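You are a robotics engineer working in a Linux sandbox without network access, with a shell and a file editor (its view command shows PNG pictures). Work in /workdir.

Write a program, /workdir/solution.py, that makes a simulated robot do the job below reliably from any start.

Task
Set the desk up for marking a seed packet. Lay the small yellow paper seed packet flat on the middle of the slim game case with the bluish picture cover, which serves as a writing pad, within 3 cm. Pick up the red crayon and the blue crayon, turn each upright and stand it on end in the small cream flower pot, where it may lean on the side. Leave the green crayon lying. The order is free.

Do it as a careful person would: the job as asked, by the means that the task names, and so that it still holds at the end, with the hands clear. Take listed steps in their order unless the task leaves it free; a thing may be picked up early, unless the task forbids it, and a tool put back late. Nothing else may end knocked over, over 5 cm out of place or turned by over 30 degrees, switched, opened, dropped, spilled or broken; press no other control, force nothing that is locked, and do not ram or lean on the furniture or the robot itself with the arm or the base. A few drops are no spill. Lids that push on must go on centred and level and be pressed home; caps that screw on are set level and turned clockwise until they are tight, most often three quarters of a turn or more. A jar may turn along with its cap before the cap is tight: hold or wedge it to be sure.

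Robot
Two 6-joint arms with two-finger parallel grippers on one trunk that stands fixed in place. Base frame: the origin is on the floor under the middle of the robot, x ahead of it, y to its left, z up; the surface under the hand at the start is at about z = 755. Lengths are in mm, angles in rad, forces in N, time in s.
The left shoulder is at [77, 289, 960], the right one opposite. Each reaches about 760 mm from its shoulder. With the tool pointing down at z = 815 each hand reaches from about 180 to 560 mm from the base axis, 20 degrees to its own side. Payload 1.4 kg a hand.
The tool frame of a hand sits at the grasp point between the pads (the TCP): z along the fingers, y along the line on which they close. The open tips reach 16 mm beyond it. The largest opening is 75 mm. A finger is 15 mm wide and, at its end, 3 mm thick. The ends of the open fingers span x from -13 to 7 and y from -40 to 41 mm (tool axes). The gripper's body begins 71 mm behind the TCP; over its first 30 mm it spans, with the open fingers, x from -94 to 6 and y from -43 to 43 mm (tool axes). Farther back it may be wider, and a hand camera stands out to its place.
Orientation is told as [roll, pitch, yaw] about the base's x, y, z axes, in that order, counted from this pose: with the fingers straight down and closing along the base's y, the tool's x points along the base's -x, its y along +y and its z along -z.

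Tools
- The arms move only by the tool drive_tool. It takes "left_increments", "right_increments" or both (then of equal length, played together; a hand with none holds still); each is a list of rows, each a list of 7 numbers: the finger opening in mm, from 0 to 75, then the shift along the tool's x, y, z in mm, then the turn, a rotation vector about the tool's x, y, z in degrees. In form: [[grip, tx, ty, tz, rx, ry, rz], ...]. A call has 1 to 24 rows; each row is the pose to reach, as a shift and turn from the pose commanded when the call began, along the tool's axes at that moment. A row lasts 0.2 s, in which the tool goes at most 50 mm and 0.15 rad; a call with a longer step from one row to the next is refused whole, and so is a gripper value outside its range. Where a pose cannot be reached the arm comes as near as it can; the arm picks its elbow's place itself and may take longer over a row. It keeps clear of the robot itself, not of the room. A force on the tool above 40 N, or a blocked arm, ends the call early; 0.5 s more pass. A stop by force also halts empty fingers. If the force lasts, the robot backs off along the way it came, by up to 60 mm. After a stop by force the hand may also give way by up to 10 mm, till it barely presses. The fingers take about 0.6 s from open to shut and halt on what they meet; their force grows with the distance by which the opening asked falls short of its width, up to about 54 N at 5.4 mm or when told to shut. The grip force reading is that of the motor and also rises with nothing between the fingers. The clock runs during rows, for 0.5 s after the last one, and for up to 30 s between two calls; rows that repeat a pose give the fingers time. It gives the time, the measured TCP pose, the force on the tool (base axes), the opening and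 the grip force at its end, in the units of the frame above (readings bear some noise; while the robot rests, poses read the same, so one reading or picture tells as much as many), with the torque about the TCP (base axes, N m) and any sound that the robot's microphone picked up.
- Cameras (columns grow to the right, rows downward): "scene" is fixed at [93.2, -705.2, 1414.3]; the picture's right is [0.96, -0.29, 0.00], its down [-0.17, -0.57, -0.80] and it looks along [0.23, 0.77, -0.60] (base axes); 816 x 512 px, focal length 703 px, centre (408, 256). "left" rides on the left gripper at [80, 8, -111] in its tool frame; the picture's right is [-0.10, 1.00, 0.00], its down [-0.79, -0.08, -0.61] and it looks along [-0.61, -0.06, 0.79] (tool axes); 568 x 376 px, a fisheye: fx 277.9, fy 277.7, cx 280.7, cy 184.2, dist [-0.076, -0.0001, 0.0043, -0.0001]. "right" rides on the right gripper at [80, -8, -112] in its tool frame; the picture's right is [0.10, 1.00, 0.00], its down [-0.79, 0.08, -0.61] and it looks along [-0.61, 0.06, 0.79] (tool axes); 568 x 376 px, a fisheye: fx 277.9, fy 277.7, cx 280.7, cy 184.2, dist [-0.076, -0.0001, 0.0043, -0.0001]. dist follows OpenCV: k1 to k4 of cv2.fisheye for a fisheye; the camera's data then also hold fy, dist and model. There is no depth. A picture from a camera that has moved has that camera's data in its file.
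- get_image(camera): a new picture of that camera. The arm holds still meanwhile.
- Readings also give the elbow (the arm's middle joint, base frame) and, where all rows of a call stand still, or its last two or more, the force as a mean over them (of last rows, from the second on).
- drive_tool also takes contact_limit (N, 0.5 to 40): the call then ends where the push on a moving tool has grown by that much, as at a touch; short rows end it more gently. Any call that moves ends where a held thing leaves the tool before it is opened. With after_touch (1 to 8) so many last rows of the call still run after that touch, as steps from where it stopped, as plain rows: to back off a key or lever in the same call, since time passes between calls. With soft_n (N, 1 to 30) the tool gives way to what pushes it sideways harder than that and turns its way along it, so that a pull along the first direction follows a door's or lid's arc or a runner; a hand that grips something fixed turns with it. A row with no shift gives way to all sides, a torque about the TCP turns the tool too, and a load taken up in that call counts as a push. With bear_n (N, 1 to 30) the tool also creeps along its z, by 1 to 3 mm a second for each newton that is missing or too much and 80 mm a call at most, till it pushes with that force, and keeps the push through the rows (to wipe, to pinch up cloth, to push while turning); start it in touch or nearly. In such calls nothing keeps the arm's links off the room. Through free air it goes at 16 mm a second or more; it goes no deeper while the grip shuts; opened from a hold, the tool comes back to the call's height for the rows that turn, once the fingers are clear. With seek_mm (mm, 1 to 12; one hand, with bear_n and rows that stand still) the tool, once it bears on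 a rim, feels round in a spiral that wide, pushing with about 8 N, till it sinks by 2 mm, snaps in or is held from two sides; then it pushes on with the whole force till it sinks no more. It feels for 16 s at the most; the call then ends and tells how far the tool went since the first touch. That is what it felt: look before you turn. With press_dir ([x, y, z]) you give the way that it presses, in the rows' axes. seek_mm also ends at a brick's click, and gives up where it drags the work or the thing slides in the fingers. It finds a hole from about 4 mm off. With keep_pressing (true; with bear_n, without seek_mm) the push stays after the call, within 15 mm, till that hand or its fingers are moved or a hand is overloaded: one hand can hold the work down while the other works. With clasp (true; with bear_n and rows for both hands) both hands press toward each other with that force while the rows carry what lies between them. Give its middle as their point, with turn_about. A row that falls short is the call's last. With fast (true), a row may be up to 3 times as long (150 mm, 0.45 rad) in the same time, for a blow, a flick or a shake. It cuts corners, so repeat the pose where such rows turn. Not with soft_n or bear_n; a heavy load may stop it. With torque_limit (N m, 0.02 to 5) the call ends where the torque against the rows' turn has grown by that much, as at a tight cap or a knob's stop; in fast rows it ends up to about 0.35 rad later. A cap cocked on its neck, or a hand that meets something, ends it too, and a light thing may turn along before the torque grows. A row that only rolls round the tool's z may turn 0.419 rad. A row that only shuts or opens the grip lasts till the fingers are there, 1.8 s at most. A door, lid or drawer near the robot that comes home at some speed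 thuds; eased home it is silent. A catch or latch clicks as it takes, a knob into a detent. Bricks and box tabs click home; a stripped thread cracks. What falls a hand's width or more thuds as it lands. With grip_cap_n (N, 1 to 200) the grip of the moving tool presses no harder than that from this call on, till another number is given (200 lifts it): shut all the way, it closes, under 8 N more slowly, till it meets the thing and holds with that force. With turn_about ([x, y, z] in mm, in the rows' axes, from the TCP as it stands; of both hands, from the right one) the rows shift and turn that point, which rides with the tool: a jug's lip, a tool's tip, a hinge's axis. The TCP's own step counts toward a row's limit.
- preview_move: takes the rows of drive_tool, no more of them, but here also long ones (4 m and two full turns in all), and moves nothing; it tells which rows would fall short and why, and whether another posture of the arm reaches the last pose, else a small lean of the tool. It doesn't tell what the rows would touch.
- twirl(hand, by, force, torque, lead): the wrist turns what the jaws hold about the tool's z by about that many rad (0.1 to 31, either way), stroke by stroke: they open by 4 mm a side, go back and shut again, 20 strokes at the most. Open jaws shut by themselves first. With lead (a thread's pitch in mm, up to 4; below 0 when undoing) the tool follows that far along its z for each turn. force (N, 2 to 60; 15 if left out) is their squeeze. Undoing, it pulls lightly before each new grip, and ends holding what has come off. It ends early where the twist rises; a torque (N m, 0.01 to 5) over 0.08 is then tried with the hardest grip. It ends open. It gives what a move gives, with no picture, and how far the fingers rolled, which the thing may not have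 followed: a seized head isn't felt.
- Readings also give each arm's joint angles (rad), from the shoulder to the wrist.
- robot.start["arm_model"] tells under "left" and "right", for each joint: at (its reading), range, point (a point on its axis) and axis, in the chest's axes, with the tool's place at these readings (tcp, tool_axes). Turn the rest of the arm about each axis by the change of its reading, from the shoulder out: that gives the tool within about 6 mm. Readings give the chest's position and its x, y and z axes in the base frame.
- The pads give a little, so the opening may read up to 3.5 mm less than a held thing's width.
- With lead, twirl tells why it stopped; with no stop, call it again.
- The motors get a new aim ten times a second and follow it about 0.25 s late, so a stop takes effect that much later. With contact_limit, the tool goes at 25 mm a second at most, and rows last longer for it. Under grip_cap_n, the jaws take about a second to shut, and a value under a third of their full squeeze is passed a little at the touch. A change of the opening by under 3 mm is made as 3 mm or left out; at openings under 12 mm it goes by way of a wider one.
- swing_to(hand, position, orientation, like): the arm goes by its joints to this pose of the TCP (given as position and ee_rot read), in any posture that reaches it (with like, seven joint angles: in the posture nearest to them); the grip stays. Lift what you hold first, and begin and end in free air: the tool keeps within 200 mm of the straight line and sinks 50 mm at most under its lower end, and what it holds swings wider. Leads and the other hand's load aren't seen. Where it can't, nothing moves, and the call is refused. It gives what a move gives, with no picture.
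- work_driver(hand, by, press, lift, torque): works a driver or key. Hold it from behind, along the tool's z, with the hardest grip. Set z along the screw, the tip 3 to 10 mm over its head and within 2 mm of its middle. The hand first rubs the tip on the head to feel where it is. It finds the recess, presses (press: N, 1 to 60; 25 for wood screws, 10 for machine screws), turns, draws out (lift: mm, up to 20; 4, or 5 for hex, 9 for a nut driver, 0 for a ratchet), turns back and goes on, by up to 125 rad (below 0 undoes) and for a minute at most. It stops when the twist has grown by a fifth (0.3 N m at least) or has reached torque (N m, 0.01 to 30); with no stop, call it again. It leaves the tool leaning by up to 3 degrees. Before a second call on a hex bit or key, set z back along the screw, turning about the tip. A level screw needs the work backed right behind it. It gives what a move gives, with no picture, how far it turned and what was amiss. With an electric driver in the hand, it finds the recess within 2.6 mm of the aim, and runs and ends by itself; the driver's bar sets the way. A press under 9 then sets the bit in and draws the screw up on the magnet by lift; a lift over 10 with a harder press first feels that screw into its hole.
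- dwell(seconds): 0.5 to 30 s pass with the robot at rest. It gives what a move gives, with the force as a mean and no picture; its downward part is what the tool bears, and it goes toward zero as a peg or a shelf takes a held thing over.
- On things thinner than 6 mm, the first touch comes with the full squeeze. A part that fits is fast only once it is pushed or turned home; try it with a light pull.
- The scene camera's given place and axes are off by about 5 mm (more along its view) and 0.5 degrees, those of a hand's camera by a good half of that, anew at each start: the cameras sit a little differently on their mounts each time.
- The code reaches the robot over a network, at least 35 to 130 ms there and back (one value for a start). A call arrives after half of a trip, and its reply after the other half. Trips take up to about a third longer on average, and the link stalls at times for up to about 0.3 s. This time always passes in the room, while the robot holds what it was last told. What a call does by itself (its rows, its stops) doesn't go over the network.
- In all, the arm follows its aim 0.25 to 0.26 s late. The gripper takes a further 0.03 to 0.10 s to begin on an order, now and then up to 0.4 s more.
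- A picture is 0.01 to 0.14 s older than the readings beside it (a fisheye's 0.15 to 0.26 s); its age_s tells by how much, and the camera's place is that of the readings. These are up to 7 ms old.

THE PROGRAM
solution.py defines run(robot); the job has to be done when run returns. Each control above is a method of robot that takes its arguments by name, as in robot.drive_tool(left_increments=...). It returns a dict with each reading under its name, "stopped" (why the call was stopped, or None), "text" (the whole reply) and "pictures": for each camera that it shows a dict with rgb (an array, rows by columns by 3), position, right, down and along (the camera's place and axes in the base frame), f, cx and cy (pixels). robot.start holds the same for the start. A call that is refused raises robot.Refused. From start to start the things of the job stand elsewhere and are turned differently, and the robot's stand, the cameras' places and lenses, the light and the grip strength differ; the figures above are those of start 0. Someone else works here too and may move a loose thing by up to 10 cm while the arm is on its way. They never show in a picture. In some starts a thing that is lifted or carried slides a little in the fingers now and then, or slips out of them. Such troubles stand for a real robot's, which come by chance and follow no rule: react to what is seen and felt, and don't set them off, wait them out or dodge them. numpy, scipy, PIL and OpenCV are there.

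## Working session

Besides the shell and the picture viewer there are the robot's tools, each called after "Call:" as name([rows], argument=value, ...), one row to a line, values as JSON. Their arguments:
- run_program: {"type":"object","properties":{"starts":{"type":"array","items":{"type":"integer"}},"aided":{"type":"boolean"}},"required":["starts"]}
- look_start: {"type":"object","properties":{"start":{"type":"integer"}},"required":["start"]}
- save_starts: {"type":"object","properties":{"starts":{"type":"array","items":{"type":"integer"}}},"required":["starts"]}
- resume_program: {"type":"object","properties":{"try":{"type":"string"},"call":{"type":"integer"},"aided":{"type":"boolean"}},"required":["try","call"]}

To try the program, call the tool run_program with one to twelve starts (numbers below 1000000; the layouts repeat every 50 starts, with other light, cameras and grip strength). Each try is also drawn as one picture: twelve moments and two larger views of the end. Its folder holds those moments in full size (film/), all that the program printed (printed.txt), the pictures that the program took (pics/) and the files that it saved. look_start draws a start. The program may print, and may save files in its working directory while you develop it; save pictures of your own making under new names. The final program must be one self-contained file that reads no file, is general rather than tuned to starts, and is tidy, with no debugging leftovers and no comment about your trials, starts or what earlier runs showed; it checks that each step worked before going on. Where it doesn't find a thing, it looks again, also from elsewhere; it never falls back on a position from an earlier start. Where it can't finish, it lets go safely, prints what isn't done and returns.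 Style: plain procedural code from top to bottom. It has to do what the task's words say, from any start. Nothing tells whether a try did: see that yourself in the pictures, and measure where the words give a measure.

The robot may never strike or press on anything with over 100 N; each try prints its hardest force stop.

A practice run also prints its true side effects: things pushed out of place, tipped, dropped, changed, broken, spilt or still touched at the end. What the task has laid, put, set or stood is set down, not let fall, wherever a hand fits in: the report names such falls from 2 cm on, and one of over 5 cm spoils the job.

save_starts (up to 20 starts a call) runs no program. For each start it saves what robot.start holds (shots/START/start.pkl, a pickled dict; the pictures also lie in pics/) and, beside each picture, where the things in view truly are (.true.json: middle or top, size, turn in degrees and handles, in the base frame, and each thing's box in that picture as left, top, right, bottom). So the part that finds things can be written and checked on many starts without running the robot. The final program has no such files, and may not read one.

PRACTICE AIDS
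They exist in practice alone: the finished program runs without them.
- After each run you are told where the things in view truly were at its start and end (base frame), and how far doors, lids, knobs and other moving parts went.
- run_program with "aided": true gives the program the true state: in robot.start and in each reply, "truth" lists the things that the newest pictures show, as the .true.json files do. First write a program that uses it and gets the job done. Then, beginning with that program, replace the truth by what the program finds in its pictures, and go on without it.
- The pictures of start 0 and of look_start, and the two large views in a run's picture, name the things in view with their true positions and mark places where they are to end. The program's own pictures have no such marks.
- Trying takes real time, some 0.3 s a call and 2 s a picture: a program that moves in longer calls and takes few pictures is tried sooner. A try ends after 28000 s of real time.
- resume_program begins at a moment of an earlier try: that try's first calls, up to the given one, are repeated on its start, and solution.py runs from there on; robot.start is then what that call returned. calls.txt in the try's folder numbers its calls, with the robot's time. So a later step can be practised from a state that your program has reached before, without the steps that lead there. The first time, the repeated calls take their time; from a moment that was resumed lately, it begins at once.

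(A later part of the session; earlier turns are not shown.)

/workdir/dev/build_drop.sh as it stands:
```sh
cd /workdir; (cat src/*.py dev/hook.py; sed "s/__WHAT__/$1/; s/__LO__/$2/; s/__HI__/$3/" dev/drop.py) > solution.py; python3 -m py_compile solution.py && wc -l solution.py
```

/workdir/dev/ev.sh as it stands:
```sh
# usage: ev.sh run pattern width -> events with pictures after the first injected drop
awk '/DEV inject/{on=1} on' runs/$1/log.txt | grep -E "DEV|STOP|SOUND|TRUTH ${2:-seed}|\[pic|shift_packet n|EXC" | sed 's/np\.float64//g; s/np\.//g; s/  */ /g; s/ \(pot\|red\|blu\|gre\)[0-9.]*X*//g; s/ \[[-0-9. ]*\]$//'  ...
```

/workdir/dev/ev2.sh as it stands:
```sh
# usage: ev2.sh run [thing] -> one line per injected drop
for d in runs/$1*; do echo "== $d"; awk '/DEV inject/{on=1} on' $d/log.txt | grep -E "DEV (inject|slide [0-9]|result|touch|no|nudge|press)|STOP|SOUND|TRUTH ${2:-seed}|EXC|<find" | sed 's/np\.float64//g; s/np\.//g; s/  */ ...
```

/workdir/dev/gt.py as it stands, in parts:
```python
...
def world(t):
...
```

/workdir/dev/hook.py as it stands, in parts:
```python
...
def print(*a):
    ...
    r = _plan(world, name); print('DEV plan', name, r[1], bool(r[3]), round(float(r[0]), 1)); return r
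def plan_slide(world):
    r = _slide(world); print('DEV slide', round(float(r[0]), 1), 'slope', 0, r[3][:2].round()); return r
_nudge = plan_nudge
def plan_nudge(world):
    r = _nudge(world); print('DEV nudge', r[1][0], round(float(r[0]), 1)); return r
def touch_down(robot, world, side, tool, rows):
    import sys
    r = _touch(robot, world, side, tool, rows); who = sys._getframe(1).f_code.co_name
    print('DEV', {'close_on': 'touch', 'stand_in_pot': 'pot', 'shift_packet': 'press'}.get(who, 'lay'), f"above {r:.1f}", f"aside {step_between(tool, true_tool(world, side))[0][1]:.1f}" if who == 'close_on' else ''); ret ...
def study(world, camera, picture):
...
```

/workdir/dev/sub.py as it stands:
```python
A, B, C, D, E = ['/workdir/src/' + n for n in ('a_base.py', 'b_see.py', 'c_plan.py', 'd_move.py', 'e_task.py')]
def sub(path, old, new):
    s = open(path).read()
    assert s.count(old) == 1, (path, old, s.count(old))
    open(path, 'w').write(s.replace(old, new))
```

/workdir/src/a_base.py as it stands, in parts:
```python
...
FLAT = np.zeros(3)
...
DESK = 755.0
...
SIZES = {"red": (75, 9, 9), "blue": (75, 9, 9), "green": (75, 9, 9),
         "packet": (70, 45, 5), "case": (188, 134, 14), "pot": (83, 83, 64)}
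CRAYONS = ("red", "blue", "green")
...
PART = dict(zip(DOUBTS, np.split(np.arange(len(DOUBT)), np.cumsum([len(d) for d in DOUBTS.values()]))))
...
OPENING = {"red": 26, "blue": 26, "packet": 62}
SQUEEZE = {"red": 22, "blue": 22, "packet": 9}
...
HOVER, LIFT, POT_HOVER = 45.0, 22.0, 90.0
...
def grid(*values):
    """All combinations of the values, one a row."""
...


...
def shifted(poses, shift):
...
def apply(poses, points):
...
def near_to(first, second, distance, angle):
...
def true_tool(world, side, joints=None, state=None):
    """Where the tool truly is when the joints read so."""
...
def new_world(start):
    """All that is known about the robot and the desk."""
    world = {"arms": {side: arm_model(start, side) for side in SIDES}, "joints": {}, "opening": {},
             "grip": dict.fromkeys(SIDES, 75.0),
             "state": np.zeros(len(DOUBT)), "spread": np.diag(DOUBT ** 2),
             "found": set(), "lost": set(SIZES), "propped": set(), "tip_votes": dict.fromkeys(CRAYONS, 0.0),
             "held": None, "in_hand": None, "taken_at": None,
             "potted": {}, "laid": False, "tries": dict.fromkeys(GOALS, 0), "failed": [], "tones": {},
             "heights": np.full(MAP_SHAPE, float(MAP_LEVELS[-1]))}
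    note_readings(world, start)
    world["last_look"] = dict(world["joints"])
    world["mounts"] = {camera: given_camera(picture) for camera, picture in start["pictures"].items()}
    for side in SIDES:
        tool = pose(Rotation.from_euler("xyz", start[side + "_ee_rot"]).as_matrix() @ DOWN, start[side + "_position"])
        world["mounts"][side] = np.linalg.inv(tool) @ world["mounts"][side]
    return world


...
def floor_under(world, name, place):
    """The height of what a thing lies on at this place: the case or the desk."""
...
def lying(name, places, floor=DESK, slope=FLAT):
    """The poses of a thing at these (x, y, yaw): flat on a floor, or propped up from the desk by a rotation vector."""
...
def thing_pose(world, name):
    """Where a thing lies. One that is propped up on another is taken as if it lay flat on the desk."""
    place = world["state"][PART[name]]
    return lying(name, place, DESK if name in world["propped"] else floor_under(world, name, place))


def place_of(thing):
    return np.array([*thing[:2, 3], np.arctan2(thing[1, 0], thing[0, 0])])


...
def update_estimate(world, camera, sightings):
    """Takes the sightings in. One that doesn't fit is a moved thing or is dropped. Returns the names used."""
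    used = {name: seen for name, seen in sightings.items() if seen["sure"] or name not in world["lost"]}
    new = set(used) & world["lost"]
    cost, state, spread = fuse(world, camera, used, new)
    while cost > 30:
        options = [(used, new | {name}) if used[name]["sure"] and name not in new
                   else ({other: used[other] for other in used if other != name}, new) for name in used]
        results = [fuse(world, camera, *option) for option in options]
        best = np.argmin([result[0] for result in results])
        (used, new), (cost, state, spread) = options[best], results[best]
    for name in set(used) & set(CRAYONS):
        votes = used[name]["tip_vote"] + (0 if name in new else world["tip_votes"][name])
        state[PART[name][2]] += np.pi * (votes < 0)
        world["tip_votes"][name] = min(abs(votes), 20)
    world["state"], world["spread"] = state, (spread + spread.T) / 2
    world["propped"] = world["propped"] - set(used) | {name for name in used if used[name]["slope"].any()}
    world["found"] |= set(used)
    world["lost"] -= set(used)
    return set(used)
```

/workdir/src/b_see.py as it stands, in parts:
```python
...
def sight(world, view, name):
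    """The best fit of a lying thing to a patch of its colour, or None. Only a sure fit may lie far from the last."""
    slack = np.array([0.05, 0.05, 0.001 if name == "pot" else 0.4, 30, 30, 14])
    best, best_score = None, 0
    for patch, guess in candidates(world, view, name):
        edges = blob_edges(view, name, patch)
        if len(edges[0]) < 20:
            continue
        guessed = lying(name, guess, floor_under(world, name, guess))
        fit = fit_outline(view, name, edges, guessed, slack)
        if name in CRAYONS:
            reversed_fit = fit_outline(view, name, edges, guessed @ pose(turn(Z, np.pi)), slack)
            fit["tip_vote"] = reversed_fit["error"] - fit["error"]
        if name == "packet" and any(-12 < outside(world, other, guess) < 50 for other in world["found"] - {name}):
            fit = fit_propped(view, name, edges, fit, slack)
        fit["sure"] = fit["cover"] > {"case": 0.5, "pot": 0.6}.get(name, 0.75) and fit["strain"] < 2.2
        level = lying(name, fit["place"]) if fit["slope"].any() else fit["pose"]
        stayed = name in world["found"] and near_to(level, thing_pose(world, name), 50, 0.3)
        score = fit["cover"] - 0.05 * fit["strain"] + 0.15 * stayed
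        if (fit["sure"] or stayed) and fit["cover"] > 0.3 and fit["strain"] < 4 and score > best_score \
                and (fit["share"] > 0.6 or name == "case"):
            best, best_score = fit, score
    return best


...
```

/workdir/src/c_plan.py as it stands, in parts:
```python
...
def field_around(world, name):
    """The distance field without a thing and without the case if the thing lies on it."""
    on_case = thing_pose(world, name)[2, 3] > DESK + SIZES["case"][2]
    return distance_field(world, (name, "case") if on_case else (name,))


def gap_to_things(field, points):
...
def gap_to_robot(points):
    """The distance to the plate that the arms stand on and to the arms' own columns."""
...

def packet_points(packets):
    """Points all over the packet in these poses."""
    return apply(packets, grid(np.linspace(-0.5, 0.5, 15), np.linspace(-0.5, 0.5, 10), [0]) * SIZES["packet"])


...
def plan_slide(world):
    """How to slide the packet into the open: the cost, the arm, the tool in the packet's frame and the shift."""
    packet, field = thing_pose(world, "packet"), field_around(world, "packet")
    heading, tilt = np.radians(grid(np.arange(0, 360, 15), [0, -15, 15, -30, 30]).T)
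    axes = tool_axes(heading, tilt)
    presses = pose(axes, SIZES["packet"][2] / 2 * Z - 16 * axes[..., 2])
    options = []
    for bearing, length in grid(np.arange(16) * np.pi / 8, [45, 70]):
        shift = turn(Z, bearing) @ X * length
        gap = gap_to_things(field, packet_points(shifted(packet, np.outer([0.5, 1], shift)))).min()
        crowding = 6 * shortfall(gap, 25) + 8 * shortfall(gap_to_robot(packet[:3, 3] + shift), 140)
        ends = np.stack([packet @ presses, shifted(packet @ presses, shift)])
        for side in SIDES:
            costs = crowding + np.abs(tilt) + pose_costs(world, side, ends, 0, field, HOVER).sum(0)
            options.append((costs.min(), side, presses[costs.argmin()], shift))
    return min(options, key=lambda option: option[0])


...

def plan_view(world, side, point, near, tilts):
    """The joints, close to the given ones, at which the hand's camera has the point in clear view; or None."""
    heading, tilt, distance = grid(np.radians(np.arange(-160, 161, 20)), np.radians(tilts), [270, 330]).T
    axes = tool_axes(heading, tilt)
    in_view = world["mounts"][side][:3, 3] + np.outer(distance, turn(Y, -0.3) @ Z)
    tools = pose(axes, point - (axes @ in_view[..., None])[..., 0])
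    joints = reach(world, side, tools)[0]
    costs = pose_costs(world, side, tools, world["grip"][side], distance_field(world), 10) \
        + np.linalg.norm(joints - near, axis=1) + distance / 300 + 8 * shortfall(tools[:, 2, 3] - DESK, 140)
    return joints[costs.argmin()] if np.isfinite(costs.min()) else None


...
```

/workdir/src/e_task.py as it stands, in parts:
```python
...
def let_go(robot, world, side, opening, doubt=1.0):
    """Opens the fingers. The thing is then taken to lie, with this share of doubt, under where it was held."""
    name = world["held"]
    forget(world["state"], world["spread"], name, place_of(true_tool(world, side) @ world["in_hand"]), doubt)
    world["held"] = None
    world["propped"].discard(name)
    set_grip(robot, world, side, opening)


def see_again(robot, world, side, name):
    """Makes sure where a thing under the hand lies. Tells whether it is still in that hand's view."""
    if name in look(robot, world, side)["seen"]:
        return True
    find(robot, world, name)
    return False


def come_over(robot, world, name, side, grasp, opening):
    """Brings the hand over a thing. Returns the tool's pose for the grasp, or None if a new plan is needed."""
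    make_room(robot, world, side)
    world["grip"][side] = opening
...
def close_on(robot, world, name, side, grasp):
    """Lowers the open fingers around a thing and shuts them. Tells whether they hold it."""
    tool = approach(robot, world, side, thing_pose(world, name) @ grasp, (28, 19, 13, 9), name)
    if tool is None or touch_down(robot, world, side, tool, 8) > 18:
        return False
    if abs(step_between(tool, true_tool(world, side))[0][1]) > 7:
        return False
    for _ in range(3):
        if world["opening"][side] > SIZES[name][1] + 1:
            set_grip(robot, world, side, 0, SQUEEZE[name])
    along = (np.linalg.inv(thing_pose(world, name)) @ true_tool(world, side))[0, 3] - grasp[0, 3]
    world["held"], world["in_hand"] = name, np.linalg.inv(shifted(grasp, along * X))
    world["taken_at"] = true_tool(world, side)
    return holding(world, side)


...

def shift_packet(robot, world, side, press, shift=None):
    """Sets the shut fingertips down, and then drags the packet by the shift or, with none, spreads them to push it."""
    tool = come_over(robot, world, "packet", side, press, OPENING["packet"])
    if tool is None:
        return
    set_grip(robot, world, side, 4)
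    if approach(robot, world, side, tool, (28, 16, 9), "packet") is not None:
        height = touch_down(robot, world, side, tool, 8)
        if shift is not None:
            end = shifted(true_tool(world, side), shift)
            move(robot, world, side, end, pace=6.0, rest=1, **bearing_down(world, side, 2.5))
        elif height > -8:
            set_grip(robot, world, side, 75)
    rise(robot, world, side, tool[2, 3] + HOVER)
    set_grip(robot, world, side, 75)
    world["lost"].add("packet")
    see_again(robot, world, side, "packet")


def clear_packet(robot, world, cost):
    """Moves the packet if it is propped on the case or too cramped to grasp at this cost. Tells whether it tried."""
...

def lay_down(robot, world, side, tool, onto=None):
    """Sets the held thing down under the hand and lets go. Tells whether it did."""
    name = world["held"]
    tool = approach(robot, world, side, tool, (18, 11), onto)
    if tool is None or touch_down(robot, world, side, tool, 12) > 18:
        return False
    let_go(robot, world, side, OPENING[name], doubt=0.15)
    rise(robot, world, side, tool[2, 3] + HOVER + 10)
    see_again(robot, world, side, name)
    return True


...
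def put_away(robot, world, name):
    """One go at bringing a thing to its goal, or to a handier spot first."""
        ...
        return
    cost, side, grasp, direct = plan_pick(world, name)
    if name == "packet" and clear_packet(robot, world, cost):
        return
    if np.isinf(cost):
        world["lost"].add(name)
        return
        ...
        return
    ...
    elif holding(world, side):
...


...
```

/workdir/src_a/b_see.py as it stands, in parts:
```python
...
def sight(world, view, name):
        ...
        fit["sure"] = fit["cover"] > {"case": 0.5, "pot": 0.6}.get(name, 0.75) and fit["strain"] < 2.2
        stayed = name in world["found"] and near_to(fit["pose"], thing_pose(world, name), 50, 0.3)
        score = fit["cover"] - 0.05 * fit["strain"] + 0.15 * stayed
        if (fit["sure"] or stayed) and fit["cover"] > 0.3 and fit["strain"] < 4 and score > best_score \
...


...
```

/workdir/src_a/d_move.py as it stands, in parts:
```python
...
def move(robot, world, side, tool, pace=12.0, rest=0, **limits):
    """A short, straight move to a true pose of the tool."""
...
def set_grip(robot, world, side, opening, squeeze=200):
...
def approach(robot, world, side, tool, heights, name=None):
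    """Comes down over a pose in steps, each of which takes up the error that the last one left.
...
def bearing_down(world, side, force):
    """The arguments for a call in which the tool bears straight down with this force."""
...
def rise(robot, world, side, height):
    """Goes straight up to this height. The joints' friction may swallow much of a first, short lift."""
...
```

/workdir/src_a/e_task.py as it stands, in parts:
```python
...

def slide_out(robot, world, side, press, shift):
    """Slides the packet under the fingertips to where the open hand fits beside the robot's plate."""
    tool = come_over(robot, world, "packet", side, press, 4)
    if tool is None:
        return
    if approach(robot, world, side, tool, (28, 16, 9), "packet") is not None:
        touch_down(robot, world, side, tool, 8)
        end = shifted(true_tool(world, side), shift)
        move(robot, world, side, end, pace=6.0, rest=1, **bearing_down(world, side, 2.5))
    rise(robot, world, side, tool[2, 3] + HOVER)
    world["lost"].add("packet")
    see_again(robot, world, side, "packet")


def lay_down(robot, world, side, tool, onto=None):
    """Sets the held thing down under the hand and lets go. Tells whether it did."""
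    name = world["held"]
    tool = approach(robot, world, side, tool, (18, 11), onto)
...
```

Call:
run_program(starts=[91,92,94,98], aided=true)

```text
start 91: the program ran to its end; ended at 332 s after 224 calls; force stops 0; side effects: stand game was pushed out of place; chest seeds item doesn't lie flat; picture: runs/023_start91/film.png
truly, at the start (base frame, mm): seed packet middle [262.0, -195.0, 757.0], turned 73.0 degrees; game case middle [417.0, -116.0, 762.0], turned 179.0 degrees; crayon middle [287.0, 34.0, 759.0], turned 160.0 degrees; old pot top [485.0, 14.0, 759.0], turned 180.0 degrees; crayon middle [206.0, 89.0, 759.0], turned 140.0 degrees; crayon middle [273.0, 180.0, 759.0], turned 180.0 degrees; blank photo card middle [250.0, -270.0, 755.0], turned -90.0 degrees; flower pot middle [485.0, 14.0, 787.0], turned 180.0 degrees; blank photo card middle [250.0, -360.0, 755.0], turned -90.0 degrees; photo printer power button middle [560.0, -265.0, 822.0], slid to -0.0 (shut 0.0, open 2.0); photo printer middle [545.0, -350.0, 787.0], turned -90.0 degrees; photo printer print button middle [560.0, -435.0, 822.0], slid to -0.0 (shut 0.0, open 2.0); printer ribbon lid middle [624.0, -350.0, 831.0], turned to -0.0 degrees (shut 0.0, open 100.0); small sponge middle [190.0, 370.0, 771.0]; used ribbon cartridge middle [622.0, -350.0, 810.0], turned -90.0 degrees; photo printer plug middle [738.0, -350.0, 865.0], turned -90.0 degrees
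truly, at the end (base frame, mm): seed packet middle [415.0, -242.0, 776.0], turned 180.0 degrees; game case middle [415.0, -174.0, 762.0], turned 178.0 degrees; crayon middle [287.0, 34.0, 759.0], turned 160.0 degrees; old pot top [485.0, 14.0, 759.0], turned 180.0 degrees; crayon middle [206.0, 89.0, 759.0], turned 140.0 degrees; small sponge middle [190.0, 370.0, 771.0]; blank photo card middle [250.0, -360.0, 755.0], turned -90.0 degrees; blank photo card middle [250.0, -270.0, 755.0], turned -90.0 degrees; expired card middle [250.0, -610.0, 755.0], turned -90.0 degrees; crayon middle [273.0, 180.0, 759.0], turned 180.0 degrees; expired card middle [250.0, -700.0, 755.0], turned -82.0 degrees; photo printer print button middle [560.0, -435.0, 822.0], slid to -0.0 (shut 0.0, open 2.0); desk lamp middle [511.0, 630.0, 983.0], turned -90.0 degrees; photo printer power button middle [560.0, -265.0, 822.0], slid to -0.0 (shut 0.0, open 2.0); photo printer middle [545.0, -350.0, 787.0], turned -90.0 degrees; printer ribbon lid middle [624.0, -350.0, 831.0], turned to -0.0 degrees (shut 0.0, open 100.0)
truly, parts that move: photo printer power button slides from 0 (shut) to 2 (open) mm: -0 at the start, -0 to -0 on the way, -0 at the end; photo printer print button slides from 0 (shut) to 2 (open) mm: -0 at the start, -0 to -0 on the way, -0 at the end; printer ribbon lid turns from 0 (shut) to 100 (open) degrees: -0 at the start, -0 to -0 on the way, -0 at the end; desk lamp switch slides from 0 (shut) to 2 (open) mm: -0 at the start, -0 to -0 on the way, -0 at the end
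Not done: the seed packet isn't on the middle of the game case.
END {'red': 0, 'blue': 0, 'packet': 12} failed 31 cpu 66

start 92: the program ran to its end; ended at 374 s after 242 calls; force stops 0; side effects: stand game was pushed out of place; picture: runs/023_start92/film.png
truly, at the start (base frame, mm): seed packet middle [373.0, -101.0, 757.0], turned 167.0 degrees; game case middle [548.0, 5.0, 762.0], turned 84.0 degrees; crayon middle [268.0, 27.0, 759.0], turned 43.0 degrees; old pot top [447.0, 184.0, 759.0], turned -21.0 degrees; crayon middle [352.0, 4.0, 759.0], turned -85.0 degrees; blank photo card middle [300.0, -270.0, 755.0], turned -90.0 degrees; crayon middle [323.0, 180.0, 759.0], turned 180.0 degrees; flower pot middle [447.0, 184.0, 787.0], turned -21.0 degrees; blank photo card middle [300.0, -360.0, 755.0], turned -90.0 degrees; photo printer power button middle [610.0, -265.0, 822.0], slid to -0.0 (shut 0.0, open 2.0); small sponge middle [240.0, 370.0, 771.0]; photo printer middle [595.0, -350.0, 787.0], turned -90.0 degrees; printer ribbon lid middle [674.0, -350.0, 831.0], turned to -0.0 degrees (shut 0.0, open 100.0); photo printer print button middle [610.0, -435.0, 822.0], slid to -0.0 (shut 0.0, open 2.0); used ribbon cartridge middle [672.0, -350.0, 810.0], turned -90.0 degrees
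truly, at the end (base frame, mm): seed packet middle [504.0, 21.0, 771.0], turned 165.0 degrees; game case middle [500.0, 22.0, 762.0], turned 78.0 degrees; crayon middle [268.0, 27.0, 759.0], turned 43.0 degrees; old pot top [447.0, 184.0, 759.0], turned -21.0 degrees; crayon middle [346.0, 4.0, 759.0], turned -88.0 degrees; small sponge middle [240.0, 370.0, 771.0]; blank photo card middle [300.0, -360.0, 755.0], turned -90.0 degrees; blank photo card middle [300.0, -270.0, 755.0], turned -90.0 degrees; expired card middle [300.0, -610.0, 755.0], turned -90.0 degrees; expired card middle [300.0, -700.0, 755.0], turned -82.0 degrees; crayon middle [323.0, 180.0, 759.0], turned 180.0 degrees; flower pot middle [447.0, 184.0, 787.0], turned -21.0 degrees; photo printer print button middle [610.0, -435.0, 822.0], slid to -0.0 (shut 0.0, open 2.0); expired card middle [300.0, -790.0, 755.0], turned -74.0 degrees; desk lamp middle [561.0, 630.0, 983.0], turned -90.0 degrees
truly, parts that move: photo printer power button slides from 0 (shut) to 2 (open) mm: -0 at the start, -0 to -0 on the way, -0 at the end; printer ribbon lid turns from 0 (shut) to 100 (open) degrees: -0 at the start, -0 to -0 on the way, -0 at the end; photo printer print button slides from 0 (shut) to 2 (open) mm: -0 at the start, -0 to -0 on the way, -0 at the end
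END {'red': 0, 'blue': 0, 'packet': 3} failed 3 cpu 34

start 94: the program ran to its end; ended at 431 s after 328 calls; force stops 0; side effects: stand game was pushed out of place; picture: runs/023_start94/film.png
truly, at the start (base frame, mm): seed packet middle [303.0, -171.0, 757.0], turned 168.0 degrees; game case middle [578.0, -98.0, 762.0], turned -6.0 degrees; crayon middle [381.0, -69.0, 759.0], turned 93.0 degrees; old pot top [438.0, 74.0, 759.0], turned 37.0 degrees; crayon middle [323.0, 81.0, 759.0], turned -99.0 degrees; crayon middle [273.0, 180.0, 759.0], turned 180.0 degrees; flower pot middle [438.0, 74.0, 787.0], turned 37.0 degrees; blank photo card middle [250.0, -270.0, 755.0], turned -90.0 degrees; blank photo card middle [250.0, -360.0, 755.0], turned -90.0 degrees; photo printer power button middle [560.0, -265.0, 822.0], slid to -0.0 (shut 0.0, open 2.0); small sponge middle [190.0, 370.0, 771.0]; photo printer middle [545.0, -350.0, 787.0], turned -90.0 degrees; photo printer print button middle [560.0, -435.0, 822.0], slid to -0.0 (shut 0.0, open 2.0); printer ribbon lid middle [624.0, -350.0, 831.0], turned to -0.0 degrees (shut 0.0, open 100.0); used ribbon cartridge middle [622.0, -350.0, 810.0], turned -90.0 degrees
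truly, at the end (base frame, mm): seed packet middle [557.0, -147.0, 771.0], turned -29.0 degrees; game case middle [550.0, -150.0, 762.0], turned -2.0 degrees; crayon middle [381.0, -69.0, 759.0], turned 93.0 degrees; old pot top [438.0, 74.0, 759.0], turned 37.0 degrees; crayon middle [323.0, 81.0, 759.0], turned -99.0 degrees; small sponge middle [190.0, 370.0, 771.0]; blank photo card middle [250.0, -360.0, 755.0], turned -90.0 degrees; blank photo card middle [250.0, -270.0, 755.0], turned -90.0 degrees; expired card middle [250.0, -610.0, 755.0], turned -90.0 degrees; crayon middle [273.0, 180.0, 759.0], turned 180.0 degrees; expired card middle [250.0, -700.0, 755.0], turned -82.0 degrees; photo printer print button middle [562.0, -439.0, 822.0], slid to -0.0 (shut 0.0, open 2.0); desk lamp middle [511.0, 630.0, 983.0], turned -90.0 degrees; photo printer power button middle [558.0, -269.0, 822.0], slid to -0.0 (shut 0.0, open 2.0); photo printer middle [545.0, -354.0, 787.0], turned -88.0 degrees; printer ribbon lid middle [624.0, -352.0, 831.0], turned to -0.0 degrees (shut 0.0, open 100.0)
truly, parts that move: photo printer power button slides from 0 (shut) to 2 (open) mm: -0 at the start, -0 to -0 on the way, -0 at the end; photo printer print button slides from 0 (shut) to 2 (open) mm: -0 at the start, -0 to -0 on the way, -0 at the end; printer ribbon lid turns from 0 (shut) to 100 (open) degrees: -0 at the start, -0 to -0 on the way, -0 at the end; desk lamp switch slides from 0 (shut) to 2 (open) mm: -0 at the start, -0 to -0 on the way, -0 at the end
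END {'red': 0, 'blue': 0, 'packet': 5} failed 4 cpu 44

start 98: the program ran to its end; ended at 388 s after 308 calls; force stops 0; side effects: stand game was pushed out of place; photo blank was pushed out of place; picture: runs/023_start98/film.png
truly, at the start (base frame, mm): seed packet middle [280.0, -119.0, 757.0], turned -70.0 degrees; game case middle [519.0, -80.0, 762.0], turned 175.0 degrees; crayon middle [309.0, 155.0, 759.0], turned -83.0 degrees; old pot top [629.0, 104.0, 759.0], turned -168.0 degrees; crayon middle [362.0, 70.0, 759.0], turned 68.0 degrees; crayon middle [372.0, 230.0, 759.0], turned -180.0 degrees; blank photo card middle [350.0, -220.0, 755.0], turned -90.0 degrees; blank photo card middle [350.0, -310.0, 755.0], turned -90.0 degrees; small sponge middle [290.0, 420.0, 771.0]; flower pot middle [629.0, 104.0, 787.0], turned -168.0 degrees; photo printer power button middle [660.0, -215.0, 822.0], slid to -0.0 (shut 0.0, open 2.0)
truly, at the end (base frame, mm): seed packet middle [403.0, -163.0, 771.0], turned -16.0 degrees; game case middle [401.0, -163.0, 762.0], turned -154.0 degrees; crayon middle [309.0, 155.0, 759.0], turned -83.0 degrees; old pot top [629.0, 104.0, 759.0], turned -168.0 degrees; crayon middle [362.0, 70.0, 759.0], turned 68.0 degrees; small sponge middle [290.0, 420.0, 771.0]; expired card middle [350.0, -560.0, 755.0], turned -90.0 degrees; blank photo card middle [350.0, -310.0, 755.0], turned -90.0 degrees; blank photo card middle [290.0, -257.0, 755.0], turned -67.0 degrees; crayon middle [372.0, 230.0, 759.0], turned -180.0 degrees; expired card middle [350.0, -650.0, 755.0], turned -82.0 degrees; expired card middle [350.0, -740.0, 755.0], turned -74.0 degrees
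truly, parts that move: photo printer power button slides from 0 (shut) to 2 (open) mm: -0 at the start, -0 to -0 on the way, -0 at the end; printer ribbon lid turns from 0 (shut) to 100 (open) degrees: -0 at the start, -0 to -0 on the way, -0 at the end; photo printer print button slides from 0 (shut) to 2 (open) mm: -0 at the start, -0 to -0 on the way, -0 at the end
END {'red': 0, 'blue': 0, 'packet': 7} failed 0 cpu 38
```

```bash
cd /workdir && sh dev/ev2.sh 023
```

```text
== runs/023_start91
DROP 18 (451,-197,768) 116 15 NUDGE(r6)@2 (437,-214,765) 134 11 NUDGE(r4.1)@1.6 (422,-222,768) 159 19 f NUDGE(r5.3)@2.5 (415,-242,776) 180 59 f f f f f f f f f f f f f f f f f f f f f f NUDGE(r7.8) NUDGE(r7.6) NUDGE(r7.5) NUDGE(r7.5) NUDGE(r7.6) NUDGE(r7.5) => FAILED 12 => FAILED 12 => FAILED 12
== runs/023_start92
DROP 10 (470,-18,769) 116 18 NUDGE(r4) (407,54,757) 105 0 f GRASP1.5 => ok 3
DROP 11 (473,-22,770) -140 18 NUDGE(r6.4) f NUDGE(r6.1) f NUDGE(r6.4)@4.2 (454,-3,769) -138 17 f NUDGE(l4.4)@2.1 (423,0,767) -133 15 f NUDGE(r1.8)@3.7 (405,13,767) -118 17 f NUDGE(l3.6)@-0.1 (393,27,757) -117 0 SLIDE^0 [ 0. 70.] GRASP1.4 => ok 8
DROP 29 (408,48,765) 165 13 f NUDGE(l0.3)@-1.6 (398,57,757) 166 0 GRASP-0.5 => ok 3
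== runs/023_start94
DROP 29 (492,-187,766) -71 11 f NUDGE(r0.6) f NUDGE(r0.5) f NUDGE(r0.7)@-2.4 (488,-210,766) -73 12 f NUDGE(r4.5)@-0.9 (476,-223,766) -89 15 f f f f f f NUDGE(r4.7)@1.9 (461,-224,767) -85 24 f f f f f f f f f f f f NUDGE(r3.7) f f NUDGE(r4.7)@0.3 (436,-226,757) -85 0 GRASP-0.7 => ok 9
DROP 14 (526,-80,768) -17 18 NUDGE(r2)@1.3 (531,-53,767) -1 25 NUDGE(r0.6)@2.6 (535,-26,766) -3 22 NUDGE(r0.5)@2.6 (539,-19,757) -5 0 GRASP-0.3 => ok 5
DROP 10 (525,-56,768) -33 16 NUDGE(r3.2) NUDGE(r3)@1.3 (531,-34,767) -23 16 NUDGE(r1.2)@2.1 (536,-22,757) -9 0 GRASP0.9 => ok 5
== runs/023_start98
DROP 11 (447,-158,765) -5 20 NUDGE(r0)@4.1 (447,-183,766) -2 22 f NUDGE(r0)@3.7 (448,-215,765) 1 20 f f NUDGE(r0.3)@5.5 (452,-238,765) 11 19 NUDGE(r0.3)@5.8 (454,-247,757) 13 0 SLIDE^0 [ 0. -70.]@1.1 (456,-296,757) 13 0 GRASP3.4 => ok 7
DROP 11 (442,-79,769) 117 18 NUDGE(r3)@1.8 (436,-50,757) 107 0 GRASP2.6 => ok 3
DROP 16 (378,-132,768) 33 17 NUDGE(r1.8)@2.6 (351,-139,768) 24 17 f f NUDGE(r1.4)@1.5 (322,-149,766) 20 14 NUDGE(r0.3)@2.6 (291,-158,765) 20 13 f f NUDGE(r0)@1.5 (261,-166,765) 23 12 f f NUDGE(r4.2)@1.6 (255,-166,757) 23 0 f GRASP2.3 => ok 7
```

```bash
cd /workdir/dev && python3 - <<'EOF'
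from sub import *
sub(A, '''             "found": set(), "lost": set(SIZES), "propped": set(), "tip_votes": dict.fromkeys(CRAYONS, 0.0),
''', '''             "found": set(), "lost": set(SIZES),
             "tip_votes": dict.fromkeys(CRAYONS, 0.0), "slopes": dict.fromkeys(SIZES, FLAT),
''')
sub(A, '''    """Where a thing lies. One that is propped up on another is taken as if it lay flat on the desk."""
    place = world["state"][PART[name]]
    return lying(name, place, DESK if name in world["propped"] else floor_under(world, name, place))
''', '''    place = world["state"][PART[name]]
    return lying(name, place, floor_under(world, name, place), world["slopes"][name])


def is_propped(world, name):
    return world["slopes"][name].any()
''')
sub(A, '''    world["propped"] = world["propped"] - set(used) | {name for name in used if used[name]["slope"].any()}
''', '''    world["slopes"].update({name: seen["slope"] for name, seen in used.items()})
''')
sub(B, '''        level = lying(name, fit["place"]) if fit["slope"].any() else fit["pose"]
        stayed = name in world["found"] and near_to(level, thing_pose(world, name), 50, 0.3)
''', '''        stayed = name in world["found"] and near_to(fit["pose"], thing_pose(world, name), 50, 0.3)
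''')
sub(C, '''    """The distance field without a thing and without the case if the thing lies on it."""
    on_case = thing_pose(world, name)[2, 3] > DESK + SIZES["case"][2]
''', '''    """The distance field without a thing and without the case if the thing lies or leans on it."""
    on_case = floor_under(world, name, world["state"][PART[name]]) > DESK or is_propped(world, name)
''')
s = open(C).read()
sub(C, s[s.index('def plan_nudge('):s.index('def plan_view(')], '')
s = open(C).read()
sub(C, s[s.index('def packet_points('):s.index('def plan_slide(')], '''def packet_gap(field, packets):
    """How near the packet comes to other things in any of these poses."""
    points = grid(np.linspace(-0.5, 0.5, 8), np.linspace(-0.5, 0.5, 5), [0]) * SIZES["packet"]
    return gap_to_things(field, apply(packets, points)).min()


def is_cramped(world, cost):
    """Tells whether the robot's plate or a thing close by is what makes the flat packet this costly to grasp."""
    packet = thing_pose(world, "packet")
    by_plate = cost > 5 and gap_to_robot(packet[:3, 3]) < 90
    by_thing = cost > 3 and packet_gap(field_around(world, "packet"), packet) < 14
    return (by_plate or by_thing) and not is_propped(world, "packet")


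''')
sub(C, 'gap = gap_to_things(field, packet_points(shifted(packet, np.outer([0.5, 1], shift)))).min()', 'gap = packet_gap(field, shifted(packet, np.outer([0.5, 1], shift)))')
s = open(E).read()
sub(E, s[s.index('def shift_packet('):s.index('def lay_down(')], '''def slide_out(robot, world, side, press, shift):
    """Slides the packet under the fingertips to where the open hand fits around it."""
    tool = come_over(robot, world, "packet", side, press, OPENING["packet"])
    if tool is None:
        return
    set_grip(robot, world, side, 4)
    if approach(robot, world, side, tool, (28, 16, 9), "packet") is not None:
        touch_down(robot, world, side, tool, 8)
        end = shifted(true_tool(world, side), shift)
        move(robot, world, side, end, pace=6.0, rest=1, **bearing_down(world, side, 2.5))
    rise(robot, world, side, tool[2, 3] + HOVER)
    set_grip(robot, world, side, OPENING["packet"])
    world["lost"].add("packet")
    see_again(robot, world, side, "packet")


''')
sub(E, '''    if name == "packet" and clear_packet(robot, world, cost):
        return
''', '''    if name == "packet" and is_cramped(world, cost):
        slide_cost, *slide = plan_slide(world)
        if slide_cost < cost - 2:
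            slide_out(robot, world, *slide)
            return
''')
sub(E, '''    world["held"] = None
    world["propped"].discard(name)
''', '''    world["held"], world["slopes"][name] = None, FLAT
''')
sub(E, '''    """Lowers the open fingers around a thing and shuts them. Tells whether they hold it."""
''', '''    """Lowers the open fingers around a thing and shuts them. Tells whether they hold it.

    On a slope the lower finger rises off the desk as it closes, so it is set down again when nearly there.
    """
''')
sub(E, '''        return False
    for _ in range(3):
        if world["opening"][side] > SIZES[name][1] + 1:''', '''        return False
    if is_propped(world, name):
        set_grip(robot, world, side, SIZES[name][1] + 5, SQUEEZE[name])
        touch_down(robot, world, side, tool, 4)
    for _ in range(3):
        if world["opening"][side] > SIZES[name][1] + 1:''')
h = '/workdir/dev/hook.py'
sub(h, "_nudge = plan_nudge\ndef plan_nudge(world):\n    r = _nudge(world); print('DEV nudge', r[1][0], round(float(r[0]), 1)); return r\n", "")
sub(h, "'shift_packet': 'press'", "'slide_out': 'press'")
EOF
cd .. && sed -i 's/shift_packet n/slide_out n/' dev/ev.sh && sed -i 's/printf " GRASP%s",$4;held=1;next/printf " GRASP%s",$4;held=0;next/' dev/ev2.sh && sh dev/build_drop.sh "['packet']*3" 4 26
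```

```text
1417 solution.py
```

Call:
run_program(starts=[91,92,94,98], aided=true)

```text
start 91: the program ran to its end; ended at 196 s after 149 calls; force stops 0; side effects: none; picture: runs/024_start91/film.png
truly, at the start (base frame, mm): seed packet middle [262.0, -195.0, 757.0], turned 73.0 degrees; game case middle [417.0, -116.0, 762.0], turned 179.0 degrees; crayon middle [287.0, 34.0, 759.0], turned 160.0 degrees; old pot top [485.0, 14.0, 759.0], turned 180.0 degrees; crayon middle [206.0, 89.0, 759.0], turned 140.0 degrees; crayon middle [273.0, 180.0, 759.0], turned 180.0 degrees; blank photo card middle [250.0, -270.0, 755.0], turned -90.0 degrees; flower pot middle [485.0, 14.0, 787.0], turned 180.0 degrees; blank photo card middle [250.0, -360.0, 755.0], turned -90.0 degrees; photo printer power button middle [560.0, -265.0, 822.0], slid to -0.0 (shut 0.0, open 2.0); photo printer middle [545.0, -350.0, 787.0], turned -90.0 degrees; photo printer print button middle [560.0, -435.0, 822.0], slid to -0.0 (shut 0.0, open 2.0); printer ribbon lid middle [624.0, -350.0, 831.0], turned to -0.0 degrees (shut 0.0, open 100.0); small sponge middle [190.0, 370.0, 771.0]; used ribbon cartridge middle [622.0, -350.0, 810.0], turned -90.0 degrees; photo printer plug middle [738.0, -350.0, 865.0], turned -90.0 degrees
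truly, at the end (base frame, mm): seed packet middle [428.0, -117.0, 771.0], turned 87.0 degrees; game case middle [433.0, -116.0, 762.0], turned 178.0 degrees; crayon middle [287.0, 34.0, 759.0], turned 160.0 degrees; crayon middle [206.0, 89.0, 759.0], turned 140.0 degrees; small sponge middle [190.0, 370.0, 771.0]; blank photo card middle [250.0, -360.0, 755.0], turned -90.0 degrees; expired card middle [250.0, -610.0, 755.0], turned -90.0 degrees; blank photo card middle [250.0, -270.0, 755.0], turned -90.0 degrees; crayon middle [273.0, 180.0, 759.0], turned 180.0 degrees; expired card middle [250.0, -700.0, 755.0], turned -82.0 degrees; photo printer print button middle [560.0, -435.0, 822.0], slid to -0.0 (shut 0.0, open 2.0); desk lamp middle [511.0, 630.0, 983.0], turned -90.0 degrees; photo printer power button middle [560.0, -265.0, 822.0], slid to -0.0 (shut 0.0, open 2.0); photo printer middle [545.0, -350.0, 787.0], turned -90.0 degrees; expired card middle [250.0, -790.0, 755.0], turned -74.0 degrees; printer ribbon lid middle [624.0, -350.0, 831.0], turned to -0.0 degrees (shut 0.0, open 100.0)
truly, parts that move: photo printer power button slides from 0 (shut) to 2 (open) mm: -0 at the start, -0 to -0 on the way, -0 at the end; photo printer print button slides from 0 (shut) to 2 (open) mm: -0 at the start, -0 to -0 on the way, -0 at the end; printer ribbon lid turns from 0 (shut) to 100 (open) degrees: -0 at the start, -0 to -0 on the way, -0 at the end; desk lamp switch slides from 0 (shut) to 2 (open) mm: -0 at the start, -0 to -0 on the way, -0 at the end
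END {'red': 0, 'blue': 0, 'packet': 2} failed 1 cpu 17

start 92: the program ran to its end; ended at 275 s after 193 calls; force stops 0; side effects: none; picture: runs/024_start92/film.png
truly, at the start (base frame, mm): seed packet middle [373.0, -101.0, 757.0], turned 167.0 degrees; game case middle [548.0, 5.0, 762.0], turned 84.0 degrees; crayon middle [268.0, 27.0, 759.0], turned 43.0 degrees; old pot top [447.0, 184.0, 759.0], turned -21.0 degrees; crayon middle [352.0, 4.0, 759.0], turned -85.0 degrees; blank photo card middle [300.0, -270.0, 755.0], turned -90.0 degrees; crayon middle [323.0, 180.0, 759.0], turned 180.0 degrees; flower pot middle [447.0, 184.0, 787.0], turned -21.0 degrees; blank photo card middle [300.0, -360.0, 755.0], turned -90.0 degrees; photo printer power button middle [610.0, -265.0, 822.0], slid to -0.0 (shut 0.0, open 2.0); small sponge middle [240.0, 370.0, 771.0]; photo printer middle [595.0, -350.0, 787.0], turned -90.0 degrees; printer ribbon lid middle [674.0, -350.0, 831.0], turned to -0.0 degrees (shut 0.0, open 100.0); photo printer print button middle [610.0, -435.0, 822.0], slid to -0.0 (shut 0.0, open 2.0); used ribbon cartridge middle [672.0, -350.0, 810.0], turned -90.0 degrees
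truly, at the end (base frame, mm): seed packet middle [562.0, 1.0, 771.0], turned 150.0 degrees; game case middle [552.0, 4.0, 762.0], turned 84.0 degrees; crayon middle [268.0, 27.0, 759.0], turned 43.0 degrees; crayon middle [352.0, 4.0, 759.0], turned -85.0 degrees; small sponge middle [240.0, 370.0, 771.0]; blank photo card middle [300.0, -360.0, 755.0], turned -90.0 degrees; blank photo card middle [300.0, -270.0, 755.0], turned -90.0 degrees; expired card middle [300.0, -610.0, 755.0], turned -90.0 degrees; expired card middle [300.0, -700.0, 755.0], turned -82.0 degrees; flower pot middle [447.0, 184.0, 787.0], turned -21.0 degrees; photo printer print button middle [610.0, -435.0, 822.0], slid to -0.0 (shut 0.0, open 2.0); expired card middle [300.0, -790.0, 755.0], turned -74.0 degrees; desk lamp middle [561.0, 630.0, 983.0], turned -90.0 degrees
truly, parts that move: photo printer power button slides from 0 (shut) to 2 (open) mm: -0 at the start, -0 to -0 on the way, -0 at the end; printer ribbon lid turns from 0 (shut) to 100 (open) degrees: -0 at the start, -0 to -0 on the way, -0 at the end; photo printer print button slides from 0 (shut) to 2 (open) mm: -0 at the start, -0 to -0 on the way, -0 at the end
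END {'red': 0, 'blue': 0, 'packet': 2} failed 6 cpu 26

start 94: the program ran to its end; ended at 220 s after 172 calls; force stops 0; side effects: chest seeds item doesn't lie flat; seed packet was let fall 4 cm into its place; picture: runs/024_start94/film.png
truly, at the start (base frame, mm): seed packet middle [303.0, -171.0, 757.0], turned 168.0 degrees; game case middle [578.0, -98.0, 762.0], turned -6.0 degrees; crayon middle [381.0, -69.0, 759.0], turned 93.0 degrees; old pot top [438.0, 74.0, 759.0], turned 37.0 degrees; crayon middle [323.0, 81.0, 759.0], turned -99.0 degrees; crayon middle [273.0, 180.0, 759.0], turned 180.0 degrees; flower pot middle [438.0, 74.0, 787.0], turned 37.0 degrees; blank photo card middle [250.0, -270.0, 755.0], turned -90.0 degrees; blank photo card middle [250.0, -360.0, 755.0], turned -90.0 degrees; photo printer power button middle [560.0, -265.0, 822.0], slid to -0.0 (shut 0.0, open 2.0); small sponge middle [190.0, 370.0, 771.0]; photo printer middle [545.0, -350.0, 787.0], turned -90.0 degrees; photo printer print button middle [560.0, -435.0, 822.0], slid to -0.0 (shut 0.0, open 2.0); printer ribbon lid middle [624.0, -350.0, 831.0], turned to -0.0 degrees (shut 0.0, open 100.0); used ribbon cartridge middle [622.0, -350.0, 810.0], turned -90.0 degrees
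truly, at the end (base frame, mm): seed packet middle [518.0, 2.0, 767.0], turned 77.0 degrees; game case middle [584.0, -90.0, 762.0], turned -6.0 degrees; crayon middle [381.0, -69.0, 759.0], turned 93.0 degrees; crayon middle [323.0, 81.0, 759.0], turned -99.0 degrees; small sponge middle [190.0, 370.0, 771.0]; blank photo card middle [250.0, -360.0, 755.0], turned -90.0 degrees; blank photo card middle [250.0, -270.0, 755.0], turned -90.0 degrees; expired card middle [250.0, -610.0, 755.0], turned -90.0 degrees; crayon middle [273.0, 180.0, 759.0], turned 180.0 degrees; photo printer print button middle [560.0, -435.0, 822.0], slid to -0.0 (shut 0.0, open 2.0); expired card middle [250.0, -700.0, 755.0], turned -82.0 degrees; photo printer power button middle [560.0, -265.0, 822.0], slid to -0.0 (shut 0.0, open 2.0); desk lamp middle [511.0, 630.0, 983.0], turned -90.0 degrees; photo printer middle [545.0, -350.0, 787.0], turned -90.0 degrees; printer ribbon lid middle [624.0, -350.0, 831.0], turned to -0.0 degrees (shut 0.0, open 100.0); used ribbon cartridge middle [622.0, -350.0, 810.0], turned -90.0 degrees
truly, parts that move: photo printer power button slides from 0 (shut) to 2 (open) mm: -0 at the start, -0 to -0 on the way, -0 at the end; photo printer print button slides from 0 (shut) to 2 (open) mm: -0 at the start, -0 to -0 on the way, -0 at the end; printer ribbon lid turns from 0 (shut) to 100 (open) degrees: -0 at the start, -0 to -0 on the way, -0 at the end; desk lamp switch slides from 0 (shut) to 2 (open) mm: -0 at the start, -0 to -0 on the way, -0 at the end
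Not done: the seed packet isn't on the middle of the game case.
END {'red': 0, 'blue': 0, 'packet': 12} failed 13 cpu 31

start 98: the program ran to its end; ended at 211 s after 157 calls; force stops 0; side effects: none; picture: runs/024_start98/film.png
truly, at the start (base frame, mm): seed packet middle [280.0, -119.0, 757.0], turned -70.0 degrees; game case middle [519.0, -80.0, 762.0], turned 175.0 degrees; crayon middle [309.0, 155.0, 759.0], turned -83.0 degrees; old pot top [629.0, 104.0, 759.0], turned -168.0 degrees; crayon middle [362.0, 70.0, 759.0], turned 68.0 degrees; crayon middle [372.0, 230.0, 759.0], turned -180.0 degrees; blank photo card middle [350.0, -220.0, 755.0], turned -90.0 degrees; blank photo card middle [350.0, -310.0, 755.0], turned -90.0 degrees; small sponge middle [290.0, 420.0, 771.0]; flower pot middle [629.0, 104.0, 787.0], turned -168.0 degrees; photo printer power button middle [660.0, -215.0, 822.0], slid to -0.0 (shut 0.0, open 2.0)
truly, at the end (base frame, mm): seed packet middle [515.0, -84.0, 771.0], turned -30.0 degrees; game case middle [511.0, -86.0, 762.0], turned 176.0 degrees; crayon middle [309.0, 155.0, 759.0], turned -83.0 degrees; old pot top [629.0, 104.0, 759.0], turned -168.0 degrees; crayon middle [362.0, 70.0, 759.0], turned 68.0 degrees; small sponge middle [290.0, 420.0, 771.0]; expired card middle [350.0, -560.0, 755.0], turned -90.0 degrees; blank photo card middle [350.0, -310.0, 755.0], turned -90.0 degrees; crayon middle [372.0, 230.0, 759.0], turned -180.0 degrees; expired card middle [350.0, -650.0, 755.0], turned -82.0 degrees; blank photo card middle [350.0, -220.0, 755.0], turned -90.0 degrees; expired card middle [350.0, -740.0, 755.0], turned -74.0 degrees
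truly, parts that move: photo printer power button slides from 0 (shut) to 2 (open) mm: -0 at the start, -0 to -0 on the way, -0 at the end; printer ribbon lid turns from 0 (shut) to 100 (open) degrees: -0 at the start, -0 to -0 on the way, -0 at the end; photo printer print button slides from 0 (shut) to 2 (open) mm: -0 at the start, -0 to -0 on the way, -0 at the end
END {'red': 0, 'blue': 0, 'packet': 3} failed 2 cpu 22
```

```bash
cd /workdir && sh dev/ev2.sh 024
```

```text
== runs/024_start91
DROP 6 (328,-86,771) 121 0 GRASP1.3 (331,-85,794) 120 0 (417,-111,803) 106 2 (417,-111,803) 105 2 (415,-116,791) 105 1 (414,-114,771) 105 0 => ok 3
DROP 22 (301,-165,768) 142 14 GRASP2.7 GRASP2.8 (291,-167,780) 142 13 (416,-118,800) 105 2 (412,-117,792) 104 0 (411,-116,771) 103 0 => ok 3
DROP 14 (371,-29,767) 111 14 GRASP1.6 GRASP1.5 (367,-30,785) 111 14 (421,-113,798) 90 1 (427,-114,796) 89 2 (428,-117,771) 87 0 => ok 2
== runs/024_start92
DROP 9 (473,53,768) 132 15 f f f GRASP1.1 GRASP1 (474,57,788) 132 16 (421,34,794) -151 3 (414,36,757) -149 0 GRASP1.6 (414,36,781) -149 0 (545,-3,810) 164 1 (547,1,791) 165 0 (557,7,771) 166 0 => ok 9
DROP 19 (570,118,767) 154 16 GRASP1.4 GRASP-0.2 (563,121,778) 154 15 (555,7,813) 149 14 (552,10,781) 150 14 (564,3,771) 150 0 => ok 2
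DROP 16 (568,113,767) 160 18 GRASP2 GRASP0.5 (566,115,785) 161 18 (551,8,798) 149 15 (554,6,800) 150 16 (562,1,771) 150 0 => ok 2
== runs/024_start94
DROP 12 (468,-106,768) 170 16 GRASP-8.1 GRASP-8.6 (468,-110,784) 170 16 (577,-93,811) 91 1 (577,-98,790) 90 1 (577,-96,771) 90 0 => ok 5
DROP 25 (472,-168,766) -65 22 f GRASP4 GRASP1.7 (474,-167,788) -65 22 (586,-93,806) 15 1 (581,-92,795) 16 0 (581,-91,771) 16 0 => ok 2
DROP 22 (518,2,767) 77 15 => FAILED 12
== runs/024_start98
DROP 10 (427,-52,771) 79 0 SLIDE^0 [-65. 27.] SLIDE^0 [-65. 27.] SLIDE^0 [-65. 27.] GRASP9.4 (427,-52,792) 79 1 (518,-75,813) 136 2 (517,-79,796) 136 1 (517,-79,771) 136 0 => ok 4
DROP 6 (419,-20,770) 138 18 GRASP-6.5 GRASP-6.8 (417,-20,789) 138 18 (516,-80,811) 106 2 (513,-81,792) 106 1 (514,-80,771) 106 0 => ok 2
DROP 4 (462,-2,769) -28 20 (514,29,758) 3 0 (525,31,757) 4 0 GRASP0.6 (523,31,772) 4 1 (513,-77,798) -28 0 (517,-77,798) -30 1 (515,-84,771) -30 0 => ok 3
```

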